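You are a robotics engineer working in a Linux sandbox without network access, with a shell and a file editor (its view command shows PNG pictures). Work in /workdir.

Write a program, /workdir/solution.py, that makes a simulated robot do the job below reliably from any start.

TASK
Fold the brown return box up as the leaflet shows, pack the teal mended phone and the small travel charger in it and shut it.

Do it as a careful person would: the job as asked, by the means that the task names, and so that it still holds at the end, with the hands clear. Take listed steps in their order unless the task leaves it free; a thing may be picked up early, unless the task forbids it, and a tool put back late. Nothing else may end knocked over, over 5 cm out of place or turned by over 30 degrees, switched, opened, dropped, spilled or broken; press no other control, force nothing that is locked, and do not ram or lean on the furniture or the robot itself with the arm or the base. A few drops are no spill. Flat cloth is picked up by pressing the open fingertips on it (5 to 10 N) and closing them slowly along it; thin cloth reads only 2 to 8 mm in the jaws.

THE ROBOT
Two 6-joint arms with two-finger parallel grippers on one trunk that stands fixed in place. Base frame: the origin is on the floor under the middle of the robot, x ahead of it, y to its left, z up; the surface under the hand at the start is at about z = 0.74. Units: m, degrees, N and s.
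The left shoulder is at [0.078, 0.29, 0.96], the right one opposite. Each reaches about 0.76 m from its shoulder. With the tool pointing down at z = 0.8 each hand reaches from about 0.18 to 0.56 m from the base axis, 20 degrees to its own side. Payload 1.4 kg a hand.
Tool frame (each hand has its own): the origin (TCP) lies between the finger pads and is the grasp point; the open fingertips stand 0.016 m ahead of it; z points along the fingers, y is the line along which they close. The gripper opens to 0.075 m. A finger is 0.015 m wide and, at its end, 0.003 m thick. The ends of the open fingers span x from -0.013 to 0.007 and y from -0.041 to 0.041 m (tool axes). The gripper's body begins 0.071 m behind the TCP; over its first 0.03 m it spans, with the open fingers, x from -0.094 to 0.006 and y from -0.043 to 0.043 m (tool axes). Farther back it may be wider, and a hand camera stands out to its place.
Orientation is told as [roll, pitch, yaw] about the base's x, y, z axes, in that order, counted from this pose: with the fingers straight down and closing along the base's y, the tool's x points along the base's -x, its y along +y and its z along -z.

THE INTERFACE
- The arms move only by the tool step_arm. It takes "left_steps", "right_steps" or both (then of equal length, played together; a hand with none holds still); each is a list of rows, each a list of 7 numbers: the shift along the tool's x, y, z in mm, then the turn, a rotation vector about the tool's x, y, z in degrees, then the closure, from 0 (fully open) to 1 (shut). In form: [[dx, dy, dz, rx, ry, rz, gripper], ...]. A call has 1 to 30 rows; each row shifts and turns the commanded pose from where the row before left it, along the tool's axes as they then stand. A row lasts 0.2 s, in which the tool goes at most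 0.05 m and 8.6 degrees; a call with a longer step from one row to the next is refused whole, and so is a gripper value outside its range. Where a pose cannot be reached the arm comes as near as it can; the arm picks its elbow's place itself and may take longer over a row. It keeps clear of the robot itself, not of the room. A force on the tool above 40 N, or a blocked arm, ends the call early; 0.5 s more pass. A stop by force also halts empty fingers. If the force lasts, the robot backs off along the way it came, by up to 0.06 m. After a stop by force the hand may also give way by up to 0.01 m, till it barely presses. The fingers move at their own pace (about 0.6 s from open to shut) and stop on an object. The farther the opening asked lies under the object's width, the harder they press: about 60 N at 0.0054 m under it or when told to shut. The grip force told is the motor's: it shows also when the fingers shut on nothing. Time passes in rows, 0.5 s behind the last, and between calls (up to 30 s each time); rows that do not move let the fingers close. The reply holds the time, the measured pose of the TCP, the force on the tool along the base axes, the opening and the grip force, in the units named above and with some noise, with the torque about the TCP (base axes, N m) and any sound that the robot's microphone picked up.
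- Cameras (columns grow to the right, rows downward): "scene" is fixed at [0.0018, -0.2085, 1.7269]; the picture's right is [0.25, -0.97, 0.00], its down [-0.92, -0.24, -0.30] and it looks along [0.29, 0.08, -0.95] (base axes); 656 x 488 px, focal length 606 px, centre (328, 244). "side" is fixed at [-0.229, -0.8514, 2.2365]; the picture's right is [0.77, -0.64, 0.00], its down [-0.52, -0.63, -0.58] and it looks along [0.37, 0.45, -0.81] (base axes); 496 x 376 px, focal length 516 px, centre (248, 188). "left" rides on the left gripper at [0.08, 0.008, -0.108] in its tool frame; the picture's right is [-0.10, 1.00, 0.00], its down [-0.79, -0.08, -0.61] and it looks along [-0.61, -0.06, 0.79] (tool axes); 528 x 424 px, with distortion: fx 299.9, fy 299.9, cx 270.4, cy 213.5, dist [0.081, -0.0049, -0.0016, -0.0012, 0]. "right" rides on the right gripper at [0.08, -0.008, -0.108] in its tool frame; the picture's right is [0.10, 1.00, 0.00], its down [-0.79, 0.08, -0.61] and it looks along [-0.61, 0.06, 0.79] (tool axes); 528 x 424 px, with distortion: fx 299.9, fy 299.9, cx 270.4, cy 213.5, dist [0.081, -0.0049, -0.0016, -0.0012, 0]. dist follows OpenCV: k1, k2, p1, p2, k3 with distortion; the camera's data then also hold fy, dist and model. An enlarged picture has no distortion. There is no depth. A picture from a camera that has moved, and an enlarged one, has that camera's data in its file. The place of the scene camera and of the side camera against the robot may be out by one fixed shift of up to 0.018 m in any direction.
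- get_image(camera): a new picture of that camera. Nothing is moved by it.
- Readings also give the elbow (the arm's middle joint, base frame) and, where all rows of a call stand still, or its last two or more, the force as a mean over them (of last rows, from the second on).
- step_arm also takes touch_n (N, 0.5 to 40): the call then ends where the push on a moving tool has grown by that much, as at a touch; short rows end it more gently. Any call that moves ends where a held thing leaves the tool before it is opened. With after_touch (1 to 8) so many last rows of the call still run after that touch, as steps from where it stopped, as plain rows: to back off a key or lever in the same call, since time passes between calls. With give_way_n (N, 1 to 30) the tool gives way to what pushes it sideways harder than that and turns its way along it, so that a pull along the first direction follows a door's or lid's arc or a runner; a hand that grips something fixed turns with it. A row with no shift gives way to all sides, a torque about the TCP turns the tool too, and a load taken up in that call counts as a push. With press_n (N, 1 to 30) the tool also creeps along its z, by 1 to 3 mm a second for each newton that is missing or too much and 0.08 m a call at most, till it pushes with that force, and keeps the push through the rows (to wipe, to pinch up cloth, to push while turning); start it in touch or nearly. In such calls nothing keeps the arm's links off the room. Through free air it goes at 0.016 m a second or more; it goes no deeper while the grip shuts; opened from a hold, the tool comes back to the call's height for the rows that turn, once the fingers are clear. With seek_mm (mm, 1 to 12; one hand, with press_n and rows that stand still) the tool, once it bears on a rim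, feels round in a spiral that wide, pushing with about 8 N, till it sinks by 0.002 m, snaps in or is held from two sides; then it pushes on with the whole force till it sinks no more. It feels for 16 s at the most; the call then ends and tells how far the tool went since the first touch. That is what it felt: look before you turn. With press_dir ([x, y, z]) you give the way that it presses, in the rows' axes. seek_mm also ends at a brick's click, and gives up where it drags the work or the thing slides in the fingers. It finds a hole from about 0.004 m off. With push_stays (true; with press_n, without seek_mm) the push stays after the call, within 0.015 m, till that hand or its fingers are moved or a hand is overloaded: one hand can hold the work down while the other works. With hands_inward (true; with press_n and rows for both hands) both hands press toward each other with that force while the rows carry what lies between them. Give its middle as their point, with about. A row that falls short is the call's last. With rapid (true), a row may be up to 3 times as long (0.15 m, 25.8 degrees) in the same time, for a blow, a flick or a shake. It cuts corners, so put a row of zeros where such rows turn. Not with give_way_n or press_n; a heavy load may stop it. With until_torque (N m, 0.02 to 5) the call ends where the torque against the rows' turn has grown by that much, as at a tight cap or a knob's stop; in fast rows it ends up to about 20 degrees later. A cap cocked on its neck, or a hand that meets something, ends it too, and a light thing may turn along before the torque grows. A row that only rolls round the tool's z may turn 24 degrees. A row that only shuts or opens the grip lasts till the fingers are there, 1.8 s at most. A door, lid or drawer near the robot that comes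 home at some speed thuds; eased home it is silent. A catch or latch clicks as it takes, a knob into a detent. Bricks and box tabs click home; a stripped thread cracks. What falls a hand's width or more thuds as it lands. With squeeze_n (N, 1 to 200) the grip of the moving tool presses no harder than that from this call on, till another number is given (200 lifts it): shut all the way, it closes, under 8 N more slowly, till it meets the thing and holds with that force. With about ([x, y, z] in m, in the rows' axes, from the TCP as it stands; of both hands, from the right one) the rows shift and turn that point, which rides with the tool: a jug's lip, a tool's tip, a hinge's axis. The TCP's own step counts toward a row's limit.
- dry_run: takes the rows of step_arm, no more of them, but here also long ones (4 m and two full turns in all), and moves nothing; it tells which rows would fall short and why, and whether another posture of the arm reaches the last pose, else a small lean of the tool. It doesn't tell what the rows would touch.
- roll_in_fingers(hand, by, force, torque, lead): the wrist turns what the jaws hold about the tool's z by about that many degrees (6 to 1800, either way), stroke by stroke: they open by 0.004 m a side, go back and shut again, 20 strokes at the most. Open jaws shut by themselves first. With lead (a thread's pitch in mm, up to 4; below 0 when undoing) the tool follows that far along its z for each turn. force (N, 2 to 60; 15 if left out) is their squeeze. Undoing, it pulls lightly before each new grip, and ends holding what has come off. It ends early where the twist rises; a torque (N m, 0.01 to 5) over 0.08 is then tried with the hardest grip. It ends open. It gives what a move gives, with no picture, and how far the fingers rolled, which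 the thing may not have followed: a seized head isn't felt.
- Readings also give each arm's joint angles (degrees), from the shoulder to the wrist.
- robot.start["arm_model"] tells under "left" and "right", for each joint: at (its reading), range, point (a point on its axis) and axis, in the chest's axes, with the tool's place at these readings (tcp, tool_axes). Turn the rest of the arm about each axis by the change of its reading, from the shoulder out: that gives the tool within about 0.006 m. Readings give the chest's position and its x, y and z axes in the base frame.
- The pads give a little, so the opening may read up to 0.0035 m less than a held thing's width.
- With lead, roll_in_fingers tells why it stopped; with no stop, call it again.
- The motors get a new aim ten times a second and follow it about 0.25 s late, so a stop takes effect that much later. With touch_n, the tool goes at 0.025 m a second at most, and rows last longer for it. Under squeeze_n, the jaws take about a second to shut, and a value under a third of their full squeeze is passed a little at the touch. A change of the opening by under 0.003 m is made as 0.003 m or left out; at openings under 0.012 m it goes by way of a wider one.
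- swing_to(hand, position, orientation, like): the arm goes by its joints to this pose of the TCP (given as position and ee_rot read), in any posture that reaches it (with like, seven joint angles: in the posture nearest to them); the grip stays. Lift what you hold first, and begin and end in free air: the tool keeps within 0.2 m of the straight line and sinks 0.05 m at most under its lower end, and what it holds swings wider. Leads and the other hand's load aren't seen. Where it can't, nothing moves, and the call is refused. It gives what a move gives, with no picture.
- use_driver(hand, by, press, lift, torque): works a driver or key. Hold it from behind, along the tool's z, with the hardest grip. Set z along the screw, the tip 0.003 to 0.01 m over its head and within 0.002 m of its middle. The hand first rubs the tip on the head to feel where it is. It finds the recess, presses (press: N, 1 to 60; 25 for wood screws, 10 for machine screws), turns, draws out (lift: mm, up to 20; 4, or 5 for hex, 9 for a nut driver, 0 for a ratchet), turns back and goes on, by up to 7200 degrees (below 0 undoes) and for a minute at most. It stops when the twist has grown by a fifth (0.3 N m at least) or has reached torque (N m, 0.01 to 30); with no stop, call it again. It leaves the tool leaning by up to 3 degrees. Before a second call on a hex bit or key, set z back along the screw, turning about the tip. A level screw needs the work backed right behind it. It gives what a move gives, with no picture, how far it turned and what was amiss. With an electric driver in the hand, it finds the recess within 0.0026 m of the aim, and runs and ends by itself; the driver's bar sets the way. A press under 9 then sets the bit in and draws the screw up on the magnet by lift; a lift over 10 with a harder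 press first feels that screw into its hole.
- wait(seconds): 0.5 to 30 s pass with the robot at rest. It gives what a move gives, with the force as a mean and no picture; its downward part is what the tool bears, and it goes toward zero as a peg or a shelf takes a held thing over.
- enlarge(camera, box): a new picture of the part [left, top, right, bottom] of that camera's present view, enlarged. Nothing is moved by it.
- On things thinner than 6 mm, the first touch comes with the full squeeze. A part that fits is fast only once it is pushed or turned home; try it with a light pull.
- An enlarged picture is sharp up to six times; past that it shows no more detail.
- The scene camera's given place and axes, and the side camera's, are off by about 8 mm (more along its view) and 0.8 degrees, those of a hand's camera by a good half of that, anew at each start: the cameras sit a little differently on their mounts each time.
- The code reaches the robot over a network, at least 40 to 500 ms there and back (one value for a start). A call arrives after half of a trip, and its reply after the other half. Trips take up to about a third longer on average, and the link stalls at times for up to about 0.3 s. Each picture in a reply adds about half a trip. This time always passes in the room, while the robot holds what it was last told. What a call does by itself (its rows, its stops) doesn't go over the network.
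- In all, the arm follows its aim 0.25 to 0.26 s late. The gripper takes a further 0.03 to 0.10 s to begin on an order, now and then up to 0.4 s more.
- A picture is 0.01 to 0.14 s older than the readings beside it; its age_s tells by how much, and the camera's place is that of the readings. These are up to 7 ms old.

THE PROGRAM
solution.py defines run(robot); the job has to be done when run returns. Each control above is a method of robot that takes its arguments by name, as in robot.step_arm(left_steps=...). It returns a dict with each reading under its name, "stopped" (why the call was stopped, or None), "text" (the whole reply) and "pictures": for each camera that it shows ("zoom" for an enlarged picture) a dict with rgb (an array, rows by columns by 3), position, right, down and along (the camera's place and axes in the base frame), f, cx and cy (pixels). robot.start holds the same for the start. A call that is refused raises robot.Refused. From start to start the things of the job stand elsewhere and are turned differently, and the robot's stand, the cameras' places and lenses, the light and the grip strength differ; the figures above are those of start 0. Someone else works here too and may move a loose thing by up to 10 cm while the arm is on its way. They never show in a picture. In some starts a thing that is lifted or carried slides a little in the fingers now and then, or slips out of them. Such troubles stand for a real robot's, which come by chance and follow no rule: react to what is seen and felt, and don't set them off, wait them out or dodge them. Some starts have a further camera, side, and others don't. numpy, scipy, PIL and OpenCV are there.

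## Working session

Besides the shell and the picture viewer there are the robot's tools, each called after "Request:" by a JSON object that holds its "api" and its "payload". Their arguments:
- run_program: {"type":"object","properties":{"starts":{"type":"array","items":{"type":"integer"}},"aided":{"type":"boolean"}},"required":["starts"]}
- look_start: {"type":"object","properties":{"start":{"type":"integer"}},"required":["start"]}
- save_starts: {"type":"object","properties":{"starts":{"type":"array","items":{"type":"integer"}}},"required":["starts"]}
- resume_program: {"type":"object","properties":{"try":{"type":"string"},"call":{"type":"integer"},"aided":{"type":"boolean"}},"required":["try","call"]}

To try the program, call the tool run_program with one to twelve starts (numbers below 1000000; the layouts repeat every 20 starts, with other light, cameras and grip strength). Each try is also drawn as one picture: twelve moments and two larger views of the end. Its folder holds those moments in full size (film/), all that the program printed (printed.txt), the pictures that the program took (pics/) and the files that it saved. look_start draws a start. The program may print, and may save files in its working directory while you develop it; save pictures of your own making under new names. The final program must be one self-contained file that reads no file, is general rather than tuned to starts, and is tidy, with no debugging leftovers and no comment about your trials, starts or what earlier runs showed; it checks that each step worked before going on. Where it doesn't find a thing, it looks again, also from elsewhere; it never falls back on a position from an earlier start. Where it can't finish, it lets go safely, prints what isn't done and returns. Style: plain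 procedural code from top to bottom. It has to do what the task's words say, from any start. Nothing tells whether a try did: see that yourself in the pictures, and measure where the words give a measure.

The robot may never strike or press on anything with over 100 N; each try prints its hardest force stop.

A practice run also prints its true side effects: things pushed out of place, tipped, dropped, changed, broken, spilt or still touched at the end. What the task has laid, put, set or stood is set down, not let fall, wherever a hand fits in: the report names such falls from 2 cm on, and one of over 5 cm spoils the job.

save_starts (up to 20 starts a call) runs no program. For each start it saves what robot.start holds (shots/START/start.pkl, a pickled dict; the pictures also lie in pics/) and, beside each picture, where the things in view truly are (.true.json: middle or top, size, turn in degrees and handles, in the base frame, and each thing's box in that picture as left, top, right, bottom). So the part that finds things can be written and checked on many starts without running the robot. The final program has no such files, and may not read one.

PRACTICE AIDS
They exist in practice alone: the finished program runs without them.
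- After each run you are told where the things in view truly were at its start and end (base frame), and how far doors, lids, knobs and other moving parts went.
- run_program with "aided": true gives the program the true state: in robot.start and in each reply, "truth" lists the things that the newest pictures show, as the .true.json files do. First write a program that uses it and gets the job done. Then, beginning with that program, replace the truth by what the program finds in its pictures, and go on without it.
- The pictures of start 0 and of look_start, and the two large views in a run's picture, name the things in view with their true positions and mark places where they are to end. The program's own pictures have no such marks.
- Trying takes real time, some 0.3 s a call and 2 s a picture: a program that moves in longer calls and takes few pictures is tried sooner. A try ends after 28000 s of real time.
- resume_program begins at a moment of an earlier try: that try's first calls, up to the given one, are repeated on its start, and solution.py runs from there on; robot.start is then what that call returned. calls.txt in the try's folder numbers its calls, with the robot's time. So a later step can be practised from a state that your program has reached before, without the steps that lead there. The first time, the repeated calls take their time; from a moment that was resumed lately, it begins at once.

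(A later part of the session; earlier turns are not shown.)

```bash
cd /workdir; ls; cat mk.sh; wc -l src/*; cat src/a_core.py src/d_move.py
```

```text
__pycache__
mk.sh
pics
runs
shots
solution.py
src
src_078
src_108
src_122
src_139
start0
w
#!/bin/bash
cd /workdir/src; if [ $# = 0 ]; then set a_core.py b_see.py c_box.py c_fit.py d_move.py f_fold.py g_lid.py h_things.py dev.py e_cal.py i_run.py x.py; fi; cat "$@" > ../solution.py; python3 -m py_compile ../solution.py
   412 src/a_core.py
   375 src/b_see.py
    43 src/c_box.py
   156 src/c_fit.py
   243 src/d_move.py
   194 src/dev.py
    72 src/e_cal.py
   375 src/f_fold.py
    10 src/full.py
   138 src/g_lid.py
   144 src/h_things.py
    88 src/i_run.py
     9 src/x.py
  2259 total
import itertools
import re

import cv2
import numpy as np
from scipy.optimize import least_squares
from scipy.spatial.transform import Rotation

HANDS = ("left", "right")
DEG = np.pi / 180
UP = np.array([0.0, 0.0, 1.0])
BOARD_Z = 0.746          # the top of the work board; the calibration ties both arms to this plane
CARD = 0.0028            # thickness of the card

S = {}                   # all that the program has learnt so far


class GiveUp(Exception):
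    """One try at a step has failed."""


class Unfinished(Exception):
    """The job cannot be finished."""


# ---------------------------------------------------------------- poses

def rx(a):
    c, s = np.cos(a), np.sin(a)
    return np.array([[1, 0, 0], [0, c, -s], [0, s, c]])


def ry(a):
    c, s = np.cos(a), np.sin(a)
    return np.array([[c, 0, s], [0, 1, 0], [-s, 0, c]])


def rz(a):
    c, s = np.cos(a), np.sin(a)
    return np.array([[c, -s, 0], [s, c, 0], [0, 0, 1]])


def rot(v):
    return cv2.Rodrigues(np.asarray(v, float))[0]


def rotvec(R):
    return Rotation.from_matrix(R).as_rotvec()


def frame(R=np.eye(3), p=(0, 0, 0)):
    T = np.eye(4)
    T[:3, :3] = R
    T[:3, 3] = p
    return T


def inv(T):
    return frame(T[:3, :3].T, -T[:3, :3].T @ T[:3, 3])


def nudge(x):
    return frame(rot(x[3:]), x[:3])


def carry(T, X):
    return np.asarray(X) @ T[:3, :3].T + T[:3, 3]


def shifted(T, d):
    return frame(T[:3, :3], T[:3, 3] + d)


def unit(v):
    return np.asarray(v, float) / np.linalg.norm(v)


def norm(v):
    return float(np.linalg.norm(v))


def wrap(a):
    return (a + np.pi) % (2 * np.pi) - np.pi


def yaw_of(T):
    return np.arctan2(T[1, 0], T[0, 0])


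def between(A, B, t):
    return frame(A[:3, :3] @ rot(t * rotvec(A[:3, :3].T @ B[:3, :3])), A[:3, 3] + t * (B[:3, 3] - A[:3, 3]))


def tool(fingers, camera_side):
    """Tool axes with the fingers along one direction and the hand camera toward another."""
    z = unit(fingers)
    x = unit(np.asarray(camera_side, float) - z * (z @ camera_side))
    return np.stack([x, np.cross(z, x), z], 1)


def toward(heading):
    return np.array([np.cos(heading * DEG), np.sin(heading * DEG), 0.0])


def leaning(heading, tilt, camera_heading):
    """Tool axes of a hand whose top leans toward one heading and whose camera stands toward another (degrees)."""
    return rot(np.cross(UP, toward(heading)) * tilt * DEG) @ tool(-UP, toward(camera_heading))


# ---------------------------------------------------------------- the arms

ARM_FOOT = {"left": np.array([0.06, 0.3, 0.96]), "right": np.array([0.06, -0.3, 0.96])}
SHOULDER, UPPER_ARM, FOREARM, FOREARM_BEND, WRIST = 0.02, 0.264, 0.2522, 13.76 * DEG, 0.074
TCP = np.array([0.044, 0, 0.1663])                       # from the wrist's middle, tool axes
TIP = frame(p=(0, 0, 0.016))                             # the fingertips, from the TCP
POINT_DOWN = np.diag([-1.0, 1.0, -1.0])
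LOWEST = np.array([-120, -30, 22, -86, -84, -115]) * DEG
HIGHEST = np.array([120, 110, 165, 86, 84, 115]) * DEG
STIFFNESS = np.array([80, 80, 80, 10, 10, 10.0])         # N m / rad
FRICTION = np.array([0.31, 0.3, 0.5, 0.51, 0.58, 0.6]) * DEG             # how far a joint trails its aim,
FRICTION_BY_LOAD = np.array([0, 0.083, 0.043, 0.32, 0.75, 0]) * DEG      # and how much farther for each N m of weight
WEIGHTS = np.array([14.7, 9.8, 4.9, 8.8])                # N, at the elbow, the wrist's two joints and the hand
FARTHEST_AIM = 0.135                                     # an arm that stays farther from its aim counts as blocked
BACKLASH = np.array([0.18, 0.07, 0.05, 0.0, 0.07, 0.1]) * DEG


def links(hand, q):
    """Shoulder, elbow, the wrist's two joints and the TCP's pose at the joint angles q."""
    A = rz(q[0])
    shoulder = ARM_FOOT[hand] + A[:, 0] * SHOULDER
    elbow = shoulder + A @ ry(q[1])[:, 2] * UPPER_ARM
    pitch = elbow + A @ ry(q[1] + q[2] - FOREARM_BEND)[:, 2] * FOREARM
    B = A @ ry(q[1] + q[2] + q[3])
    wrist = pitch + B[:, 2] * WRIST
    R = B @ rx(q[4]) @ rz(q[5])
    return shoulder, elbow, pitch, wrist, frame(R, wrist + R @ TCP)


def forward(hand, q):
    return links(hand, q)[4]


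def inverse(hand, T):
    W = T[:3, 3] - T[:3, :3] @ TCP - ARM_FOOT[hand]
    turn = np.arctan2(W[1], W[0])
    W, R = rz(-turn) @ W, rz(-turn) @ T[:3, :3]
    pitch = np.arctan2(R[0, 2], R[2, 2]) % (2 * np.pi)
    M = ry(-pitch) @ R
    x, z = W[0] - SHOULDER - WRIST * np.sin(pitch), W[2] - WRIST * np.cos(pitch)
    bend = np.arccos(np.clip((x * x + z * z - UPPER_ARM ** 2 - FOREARM ** 2) / (2 * UPPER_ARM * FOREARM), -1, 1))
    lift = np.arctan2(x, z) - np.arctan2(FOREARM * np.sin(bend), UPPER_ARM + FOREARM * np.cos(bend))
    bend += FOREARM_BEND
    return np.array([turn, lift, bend, pitch - lift - bend, np.arctan2(-M[1, 2], M[2, 2]), np.arctan2(-M[0, 1], M[0, 0])])


def foot_error(hand, fix):
    foot = frame(p=ARM_FOOT[hand])
    return foot @ nudge(fix[6:12]) @ inv(foot)


def true_tip(hand, q, side=0.0, fix=None):
    """Where the fingertips truly are at these motor angles; side tells where each joint sits in its play."""
    fix = S[hand]["fix"] if fix is None else fix
    return foot_error(hand, fix) @ forward(hand, q + fix[:6] - BACKLASH * side) @ TIP


def joints_for(hand, T):
    fix = S[hand]["fix"]
    return inverse(hand, inv(foot_error(hand, fix)) @ T @ inv(TIP)) - fix[:6]


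def joints_in_range(hand, T):
    """Joint angles for this pose; where the arm is too short or the wrist too bent, the hand tilts about its fingertips."""
    q = joints_for(hand, T)
    axis = rz(q[0])[:, 1]
    for tilt in np.arange(0.5, 40, 0.5):
        if q[2] > LOWEST[2] - DEG and q[3] < HIGHEST[3] + DEG:
            break
        q = joints_for(hand, frame(rot(-axis * tilt * DEG) @ T[:3, :3], T[:3, 3]))
    return np.clip(q, LOWEST - DEG, HIGHEST + DEG)


def camera_room(T):
    """How far the hand camera stays from the robot's shelf at this pose."""
    x, _, z = carry(T, (0.08, 0, -0.124))
    return max(x - 0.19, z - 0.9)


def joint_slack(hand, T):
    """How far, in degrees, the nearest joint stays from its end at this pose."""
    q = joints_for(hand, T)
    return min((q - LOWEST).min(), (HIGHEST - q).min()) / DEG


def slack(hand, T):
    """The joints' slack, or less where the camera has little room; 2 mm of that count as a degree."""
    return min(joint_slack(hand, T), camera_room(T) / 0.002)


def play_side(hand):
    return np.tanh((S[hand]["aim"] - S[hand]["q"]) / (0.2 * DEG))


def tip(hand):
    return true_tip(hand, S[hand]["q"], play_side(hand))


def give(hand, q, force, point=None):
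    """How far the soft joints give when the hand pushes with this force at this point (the fingertips if None)."""
    T = true_tip(hand, q)
    own = np.zeros(3) if point is None else carry(inv(T), point)
    return np.array([carry(true_tip(hand, q + e * 1e-5), own) - carry(T, own) for e in np.eye(6)]) @ force / 1e-5 / STIFFNESS


def friction(hand, q):
    def energy(q):
        _, elbow, pitch, wrist, T = links(hand, q)
        return WEIGHTS @ (elbow[2], pitch[2], wrist[2], carry(T, (-0.04, 0, -0.1))[2])

    return FRICTION + FRICTION_BY_LOAD * np.abs(np.array([energy(q + e * 1e-4) for e in np.eye(6)]) - energy(q)) / 1e-4


def read_pose(reply, hand):
    R = Rotation.from_euler("xyz", reply[hand + "_ee_rot"], degrees=True).as_matrix() @ POINT_DOWN
    return frame(R, reply[hand + "_position"])


def note(reply):
    S["reply"] = reply
    S["clicks"] = S.get("clicks", 0) + "".join(re.findall(r"heard:.*", reply["text"])).count("click")
    for hand in HANDS:
        S[hand]["q"] = inverse(hand, read_pose(reply, hand))
        S[hand]["width"] = reply[hand + "_width"]


def swing(hand, T):
    """A free move to an absolute pose, after which the arm's aim is known exactly."""
    q = joints_for(hand, T)
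    pose = forward(hand, q)
    angles = Rotation.from_matrix(pose[:3, :3] @ POINT_DOWN).as_euler("xyz", degrees=True)
    note(S["robot"].swing_to(hand=hand, position=pose[:3, 3].tolist(), orientation=angles.tolist()))
    S[hand].update(aim=q, goal=T, astray=False, load=np.zeros(6))


def rows_between(hand, a, b, parts, grip):
    poses = [forward(hand, q) for q in np.linspace(a, b, parts + 1)]
    steps = [inv(A) @ B for A, B in zip(poses, poses[1:])]
    return [[*(D[:3, 3] * 1000).tolist(), *(rotvec(D[:3, :3]) / DEG).tolist(), float(grip)] for D in steps]


def short_rows(text):
    """The numbers of the rows that a reply names as out of reach."""
    return [int(n) for rows in re.findall(r"(?:fall short|as far as the arm can): row ([\d, ]+)", text) for n in rows.split(",")]


def send(aims, grips=None, **options):
    """Play lists of joint aims, one row each, or more where a row would be too long."""
    count = max(len(a) for a in aims.values())
    done = 0
    while done < count:
        rows, owner = {hand: [] for hand in aims}, []
        for i in range(done, count):
            ends = {hand: np.clip(a[min(i, len(a) - 1)], LOWEST - DEG, HIGHEST + DEG) for hand, a in aims.items()}
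            steps = [inv(forward(hand, S[hand]["aim"])) @ forward(hand, q) for hand, q in ends.items()]
            parts = int(max(max(norm(D[:3, 3]) / 0.045, norm(rotvec(D[:3, :3])) / (7.8 * DEG)) for D in steps)) + 1
            if owner and len(owner) + parts > 30:
                break
            for hand, q in ends.items():
                if grips and hand in grips:
                    S[hand]["grip"] = grips[hand][min(i, len(grips[hand]) - 1)]
                rows[hand] += rows_between(hand, S[hand]["aim"], q, parts, S[hand]["grip"])
                S[hand]["aim"] = q
            owner += [i] * parts
        was = {h: S[h]["q"] for h in HANDS}
        reply = S["robot"].step_arm(**{hand + "_steps": r for hand, r in rows.items()}, **options)
        note(reply); log(aims, was)
        done = owner[-1] + 1
        if reply["stopped"]:
            if not S.get("quiet"): print("STOP", where(), reply["stopped"][11:70])
            others = {hand: [S[hand]["aim"]] * 3 for hand in HANDS if hand not in aims and S[hand]["load"].any()}
            for hand in HANDS:
                S[hand].update(aim=S[hand]["q"], astray=True)
            if "left the tool" not in reply["stopped"]:
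                for hand in HANDS:
                    S[hand]["load"] = np.zeros(6)
                raise GiveUp(reply["stopped"])
            if others:
                send(others)
            done = owner[min(int(re.search(r"row (\d+)", reply["stopped"])[1]), len(owner)) - 1]
        elif short_rows(reply["text"]):
            print("SHORT", where(), [l[:5] + re.sub("the arm would|short by| degrees", "", l[58:]) for l in reply["text"].splitlines() if "reach" in l])
            for hand in aims:
                S[hand].update(aim=S[hand]["q"] + S[hand]["load"], astray=True)
            if max(map(float, re.findall(r"short by ([\d.]+) m", reply["text"])), default=1) > 0.012:
                raise GiveUp("a hand could not get to its place")


def aims_along(hand, poses, pushes=None, extra=np.zeros(6)):
    """Joint aims that lead the soft, rubbing joints through these poses; pushes lists (force, point) pairs for each."""
    arm = S[hand]
    side = np.clip((arm["aim"] - arm["q"] - arm["load"]) / friction(hand, arm["q"]), -1, 1)
    last, aims = arm["q"] - BACKLASH * play_side(hand), []
    for i, T in enumerate(poses):
        q = joints_in_range(hand, T)
        arm["load"] = sum((give(hand, q, *p) for p in (pushes[i] if pushes else ())), extra)
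        side = np.clip(side + (q - last) / (0.12 * DEG), -1, 1)
        lead = (friction(hand, q) + BACKLASH) * side
        while norm((forward(hand, q + lead + arm["load"]) - forward(hand, q))[:3, 3]) > FARTHEST_AIM:
            arm["load"] = 0.97 * arm["load"]
        aims.append(q + lead + arm["load"])
        last = q
    arm["goal"] = poses[-1]
    return aims


def line(A, B, pace=0.02):
    turn = norm(rotvec(A[:3, :3].T @ B[:3, :3]))
    n = int(max(norm(B[:3, 3] - A[:3, 3]) / pace, turn / (7 * DEG))) + 1
    return [between(A, B, (i + 1) / n) for i in range(n)]


def route(hand, stations, pace=0.02):
    poses, last = [], tip(hand)
    for T in stations:
        poses += line(last, T, pace)
        last = T
    return poses


def follow(hand, poses, pushes=None, grip=None, rest=0, **options):
    aims = aims_along(hand, poses, pushes)
    send({hand: aims + aims[-1:] * rest}, None if grip is None else {hand: np.atleast_1d(grip)}, **options)


def track(hand, poses, pushes, piece=3, most=7.0, grips=None, behind=1.0):
    """Follow a path against a load, a few rows at a time, each time from where the hand has got to. What the joints lag
    behind is added to their aims; where the fingertips are farther behind than is allowed, the path waits for them."""
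    arm, extra = S[hand], np.zeros(6)
    limit = np.abs([give(hand, arm["q"], most * e) for e in np.eye(3)]).max(0) + 0.5 * DEG
    for first in range(0, len(poses), piece):
        part = list(range(first, min(first + piece, len(poses))))
        T = poses[part[-1]]
        for _ in range(5):
            way = [between(tip(hand), T, (k + 1) / len(part)) for k in range(len(part))]
            aims = aims_along(hand, way, [pushes[i] for i in part], extra)
            send({hand: aims}, None if grips is None else {hand: [grips[i] for i in part]})
            extra = np.clip(extra + 0.6 * (joints_in_range(hand, T) + BACKLASH * play_side(hand) - arm["q"]), -limit, limit)
            if S.get("trace") == "polar" and "H" in S: polar(hand, S["H"], str(np.int32(np.round((tip(hand) - T)[:3, 3] @ S["H"][:3, :3] * 1000))))
            elif S.get("trace") in HANDS: trace(hand, T)
            if norm((T - tip(hand))[:3, 3]) < behind:
                break
            part = part[-1:]


def ease_off(hand, poses):
    """Follow these poses while the push that the hand has built up fades away."""
    load = S[hand]["load"]
    aims = aims_along(hand, poses)
    send({hand: [a + load * share for a, share in zip(aims, np.linspace(1, 0, len(aims) + 1)[1:])]})


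def settle(hand, T=None, within=0.0012, tries=3):
    """Correct the aim until the fingertips rest at T."""
    arm = S[hand]
    T = arm["goal"] = arm["goal"] if T is None else T
    for _ in range(tries):
        if norm(tip(hand)[:3, 3] - T[:3, 3]) < within:
            return True
        if norm(tip(hand)[:3, 3] - T[:3, 3]) > 0.014:
            peek("blocked", hand); print("off", where(), (tip(hand) - T)[:3, 3] * 1000, arm["q"] / DEG, (arm["aim"] - arm["q"]) / DEG, (joints_for(hand, T) - arm["q"]) / DEG, _)
            raise GiveUp(f"something is in the way of the {hand} hand")
        error = joints_in_range(hand, T) + BACKLASH * play_side(hand) - arm["q"]
        lead = (arm["aim"] - arm["q"] - arm["load"]) * np.sign(error)
        lead = np.sign(error) * np.maximum(lead, 0.75 * friction(hand, arm["q"]))
        off = np.abs(error) > np.array([0.06, 0.07, 0.08, 0.15, 0.15, 0.5]) * DEG
        rest = 0.5 * (arm["aim"] - arm["q"] - arm["load"])
        send({hand: [arm["q"] + arm["load"] + np.where(off, lead + error, rest)]})
    return norm(tip(hand)[:3, 3] - T[:3, 3]) < within


def go(hand, *stations, pace=0.03, grip=None, within=None):
    follow(hand, route(hand, stations, pace), grip=grip, rest=3 if within else 0)
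    if within:
        settle(hand, within=within)


def push(hand, force, rows=3):
    """Push with the fingertips from where they are."""
    arm = S[hand]
    load = give(hand, arm["q"], force)
    aim = arm["q"] + load + friction(hand, arm["q"]) * np.clip(load / (0.5 * DEG), -1, 1)
    arm["load"] = load
    send({hand: list(np.linspace(arm["aim"], aim, rows + 1)[1:])})


def closure(width):
    return float(np.clip(1 - width / 0.075, 0, 1))


def set_grip(hand, closure, rows=3, **options):
    send({hand: [S[hand]["aim"]] * rows}, {hand: [closure]}, **options)


def begin(robot):
    S.clear()
    S["robot"] = robot
    for hand in HANDS:
        S[hand] = dict(fix=FIX_GUESS.copy(), grip=0.0, load=np.zeros(6), astray=True, views=[], apexes=[])
    note(robot.start)
    for hand in HANDS:
        S[hand]["aim"] = S[hand]["q"]
        S[hand]["mount"] = inv(read_pose(robot.start, hand) @ TIP) @ camera_frame(robot.start["pictures"][hand])


# ---------------------------------------------------------------- ways of touching

def finger_corners(depth):
    """Corners of the shut fingers, from their end back to this depth (m)."""
    return np.vstack([corners((-6 - 0.9 * d, 6), (-2.3 - 0.18 * d, 2.3 + 0.18 * d), (-d,)) for d in (0, depth * 1000)])


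def touching(R, point, way, depth=0.0):
    """The pose in which the shut fingers, coming along this way, just reach the plane through the point."""
    return frame(R, point - way * ((finger_corners(depth) @ R.T @ way).max() - 0.0007))


def drawn_back(T, distance):
    return T @ frame(p=(0, 0, -distance))


def least_slack(hand, poses):
    return min(slack(hand, T) for T in poses)


def is_clear(hand, poses):
    """Whether the arm can take these poses without meeting the robot's body or the other arm."""
    keys = [poses[i] for i in np.unique(np.linspace(0, len(poses) - 1, 14).astype(int))]
    way = list(np.linspace(S[hand]["aim"], joints_in_range(hand, above(keys[0], 0.16)), 7)) + [joints_for(hand, T) for T in keys]
    rows = [rows_between(hand, a, b, 1, S[hand]["grip"])[0] for a, b in zip(way, way[1:])]
    text = S["robot"].dry_run(**{hand + "_steps": rows})["text"]
    if max(short_rows(text), default=0) > 6 and not S.get("quiet"): print("[" + re.findall(r"fall short.*?: (.*?);", text)[0][-14:] + "]", end=" ")
    return max(short_rows(text), default=0) <= 6


def first_clear(hand, plans, enough, least):
    """The first of these lists of poses that keeps the joints well off their ends, else the one that comes nearest."""
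    rated = sorted(((min(least_slack(hand, poses), enough), poses) for poses in plans), key=lambda pair: -pair[0])
    return next((poses for margin, poses in rated if margin > least and is_clear(hand, poses)), None)


def best_of(hand, plans, enough=6):
    poses = first_clear(hand, plans, enough, -1)
    if poses is None:
        raise GiveUp(f"the {hand} hand cannot reach its work")
    return poses


def travel(hand, *stations, grip=None):
    """Go through free air; the wrist turns joint by joint, so that it stays within its range."""
    poses, last = [], tip(hand)
    for T in stations:
        a, b = joints_in_range(hand, last), joints_in_range(hand, T)
        n = int(max(np.abs(b - a).max() / (7 * DEG), norm(T[:3, 3] - last[:3, 3]) / 0.035)) + 1
        for t in np.arange(1, n + 1) / n:
            P = true_tip(hand, a + t * (b - a))
            poses.append(shifted(P, UP * max(0, last[2, 3] + t * (T[2, 3] - last[2, 3]) - P[2, 3])))
        last = T
    follow(hand, poses, grip=grip)


def above(T, height):
    return shifted(T, UP * max(0, BOARD_Z + height - T[2, 3]))


def come_to(hand, T, grip, height=0.09, within=0.0015):
    """Rise, cross over and come down on T."""
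    go(hand, above(tip(hand), height))
    travel(hand, above(T, height), grip=grip)
    go(hand, T, pace=0.02, within=within)


def withdraw(hand, grip=None):
    go(hand, above(tip(hand), 0.16))
    travel(hand, park(hand), grip=grip)
    if S[hand]["astray"]:
        swing(hand, park(hand))


def pin(hand, point, leans, force=18, brace=(0, 0, 0)):
    """Hold the card down at this point with the shut fingers, braced against a sideways push that is to come."""
    poses = best_of(hand, ([shifted(touching(R, point, -UP), UP * z) for z in (0.008, 0, 0.07)] for R in leans))
    come_to(hand, poses[0], 1.0, 0.07, 0.002)
    forces = np.r_[0, 0, 0, np.linspace(2, force, 6)]
    way = [between(poses[0], poses[1], min(1, (i + 1) / 3)) for i in range(len(forces))]
    follow(hand, way, [[(np.multiply(brace, f / force) - UP * f, None)] for f in forces], rest=2)


def unpin(hand, away=UP * 0.02):
    T = tip(hand)
    ease_off(hand, [shifted(T, UP * z) for z in (0.001, 0.001, 0.002, 0.003)])
    go(hand, shifted(T, away), pace=0.01)


def turn_by_force(hand, poses, pushes, force, most):
    """Turn a panel with a push that grows till the crease yields; the path waits for the fingertip. Returns the push needed."""
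    points = np.array([point for (_, point), in pushes])
    own, reached = carry(inv(poses[0]), points[0]), -1
    while force <= most:
        i = np.linalg.norm(points - carry(tip(hand), own), axis=1).argmin()
        if S.get("trace") in HANDS: print(i, round(force, 1), end=" "); trace(hand, poses[i])
        if i == len(poses) - 1:
            print("f", round(force, 1), end=" ")
            return force
        force, reached = force + 0.7 * (i <= reached), max(i, reached)
        ahead = np.minimum([i + 1, i + 2], len(poses) - 1)
        follow(hand, [poses[k] for k in ahead], [[(unit(way) * force, point) for way, point in pushes[k]] for k in ahead])
    raise GiveUp("a crease does not yield")


def arc(H, R, angles, radii, along=0.0, depth=0.0):
    """Poses of the shut fingers against a panel's outer face as it turns about the crease H, and the face's normals."""
    poses, normals = [], []
    for angle, radius in zip(angles, np.broadcast_to(radii, len(angles))):
        P = H @ frame(ry(-angle * DEG))
        poses.append(touching(R, carry(P, (radius, along, -CARD / 2)), P[:3, 2], depth))
        normals.append(P[:3, 2])
    return poses, normals


def panel_way(H, R, length, peak, righting, along=0.0):
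    """Poses and pushes that turn a panel of this length up to the peak. The hand begins with the axes R and rights itself
    as the panel rises, so that the panel's edge rides on the fingers for as long as it can."""
    poses, pushes = [], []
    for angle in np.r_[np.arange(28, peak, 4.5), peak, peak]:
        turn = np.clip(angle - 30, 0, righting)
        radius = length - np.interp(angle - righting, (35, 90), (0.016, 0.012))
        (T,), _ = arc(H, rot(-H[:3, 1] * turn * DEG) @ R, [angle], radius, along, length - radius)
        force = np.interp(angle, (32, 70, 150), (0, 0.085, 0.1)) / np.interp(angle - turn, (45, 75), (length, radius))
        poses.append(T)
        pushes.append([(H[:3, :3] @ ry(-(angle + 12) * DEG) @ UP * force, None)])
    return poses, pushes


def fold_panel(hand, name, H, R, length, peak, along=0.0):
    """Fold a panel whose edge lies on this hand's shut fingers, while the other hand pins the card beside it.
    A first stroke breaks the crease; the second goes far past the mark, since the card springs back."""
    pinned = tip(other(hand))
    S["H"] = H
    if S["angles"][name] < 33:
        first = carry(inv(H), tip(hand)[:3, 3])[0]
        angles = np.arange(8, 66, 5)
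        poses, normals = arc(H, R, angles, np.interp(angles, (8, 50), (first, length - 0.012)), along)
        turn_by_force(hand, poses, [[(n - H[:3, 0] * np.interp(a, (20, 60), (0.3, 0)), T[:3, 3])] for a, n, T in zip(angles, normals, poses)], 3.5, 11.5)
        peek("broken", hand)
        ease_off(hand, line(tip(hand), drawn_back(tip(hand), 0.04), 0.006))
        H = shifted(H, H[:3, 0] * ((tip(other(hand)) - pinned)[:3, 3] @ H[:3, 0]))
        go(hand, shifted(tip(hand), H[:3, 0] * 0.025), drawn_back(panel_way(H, R, length, peak, 0, along)[0][0], 0.03), pace=0.012)
    for righting in (58, 50, 42, 28, 14, 0):
        poses, pushes = panel_way(H, R, length, peak, righting, along)
        if least_slack(hand, poses) > 3 and is_clear(hand, [shifted(T, -H[:3, 0] * 0.02) for T in poses]):
            break
    go(hand, poses[0], pace=0.01, within=0.003)
    print("r", righting, end=" ")
    expect({name: 0.53 * peak}, (name,))
    track(hand, poses, pushes, piece=2, most=6, behind=0.0055)
    peek("peak", hand)
    T = frame(poses[-1][:3, :3], carry(H, (0, along, length + 0.008)))
    ease_off(hand, line(poses[-1], T, 0.004))
    go(hand, shifted(T, UP * 0.02 + H[:3, 0] * 0.03), pace=0.01)


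def leans_of(hand, way, tilts):
    """Tool axes that lean toward this heading with the fingers closing that way, or turned a little from it."""
    return [leaning(way + off, tilt, way + off + (90 if hand == "left" else -90))
            for tilt in tilts for off in (0, -15, 15, -28)]


def clear_hands():
    """Take the load off both hands, let go of the box and park them; the hand that pins it goes last."""
    busy = [hand for hand in HANDS if S[hand]["astray"] or norm((tip(hand) - park(hand))[:3, 3]) > 0.03]
    busy.sort(key=lambda hand: norm(S[hand]["load"]))
    letting_go = (lambda hand: ease_off(hand, [tip(hand)] * 2),
                  lambda hand: set_grip(hand, closure(max(S[hand]["width"] + 0.014, 0.055) * (S[hand]["width"] > 0.001)), squeeze_n=200),
                  lambda hand: go(hand, drawn_back(tip(hand), 0.075), pace=0.012),
                  lambda hand: go(hand, shifted(above(tip(hand), 0.12), (max(0, 0.03 - camera_room(tip(hand))), 0, 0)), pace=0.015))
    parking = (withdraw, lambda hand: swing(hand, park(hand)))
    for hand, step in [*itertools.product(busy, letting_go), *itertools.product(busy, parking)]:
        try:
            step(hand)
        except (GiveUp, S["robot"].Refused):
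            continue


def expect(angles, *groups):
    """Note the angles that a step should leave behind, and which creases have to be searched for afterwards."""
    S["angles"].update(angles)
    S["touched"] += groups or [(name,) for name in angles]


def look_at_box(states, margin):
    X = np.vstack([slab_corners(panel_moves(state)).reshape(-1, 3) for state in states])
    return read_card(look_closely(np.vstack([X + d for d in corners((-margin, margin), (-margin, margin), (0,))])))


def look_from_above(state, hand):
    middle = slab_corners(panel_moves(state)).mean((0, 1))
    way = heading(middle - ARM_FOOT[hand])
    views = [viewpoint(hand, middle, leaning(way + 180, tilt, way + 180), 0.34) for tilt in (0, 10, 20, 30, 40)]
    T = max(views, key=lambda T: min(slack(hand, T), 8))
    travel(hand, T, grip=0.0)
    follow(hand, [T] * 2)
    picture = read_card(look(hand))
    withdraw(hand)
    return picture


def observe(before):
    """Find the box as the last step should have left it, or as it was before; look farther and from elsewhere if need be."""
    guesses, helpers = [box_state(), before], []
    for margin, hand in ((25, None), (150, None), (25, "left"), (150, None), (25, "right")):
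        picture = look_at_box(guesses, margin)
        if hand and (helpers or outline_match(picture, guesses[0])[0] < 0.9 or outline_match(picture, guesses[0])[1] < 0.7):
            helpers = [look_from_above(guesses[0], hand)]
        turns = range(-24, 25, 3) if margin < 100 else range(-180, 180, 5)
        pictures = [picture] + helpers * (margin < 100)
        states = [fit_state(pictures, shift_roughly(picture, guess, turns), S["touched"]) for guess in guesses]
        state = max(states, key=lambda state: agreement(pictures, state) + 40 * (state is states[0]))
        match, seen = outline_match(picture, state)
        report(pictures, state, match, seen)
        if margin < 100 and match > 0.87 and (seen > 0.7 or helpers):
            S["box"] = lying(state["x"] / 1000, state["y"] / 1000, state["yaw"] * DEG)
            S["angles"], S["touched"] = {name: state[name] for name in CREASES}, []
            return
        guesses = [{**guess, "x": state["x"], "y": state["y"], "yaw": state["yaw"]} for guess in [state] + guesses[:1]]
        if margin > 100:
            S["touched"] += [(name,) for name in CREASES if name not in S["caught"] and (name,) not in S["touched"]]
    raise Unfinished("the box is not to be made out")


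def until(what, done, step, tries=3):
    """Do a step and look at the outcome, again where it has not worked."""
    for _ in range(tries):
        if done():
            return
        S["before"] = box_state()
        try:
            step()
        except GiveUp as trouble:
            print(f"Could not {what} this time: {trouble}")
            clear_hands()
        S["what"] = what
        observe(S["before"])
        ckpt(str(S["robot"].n))
    if not done():
        raise Unfinished(f"could not {what}")
```

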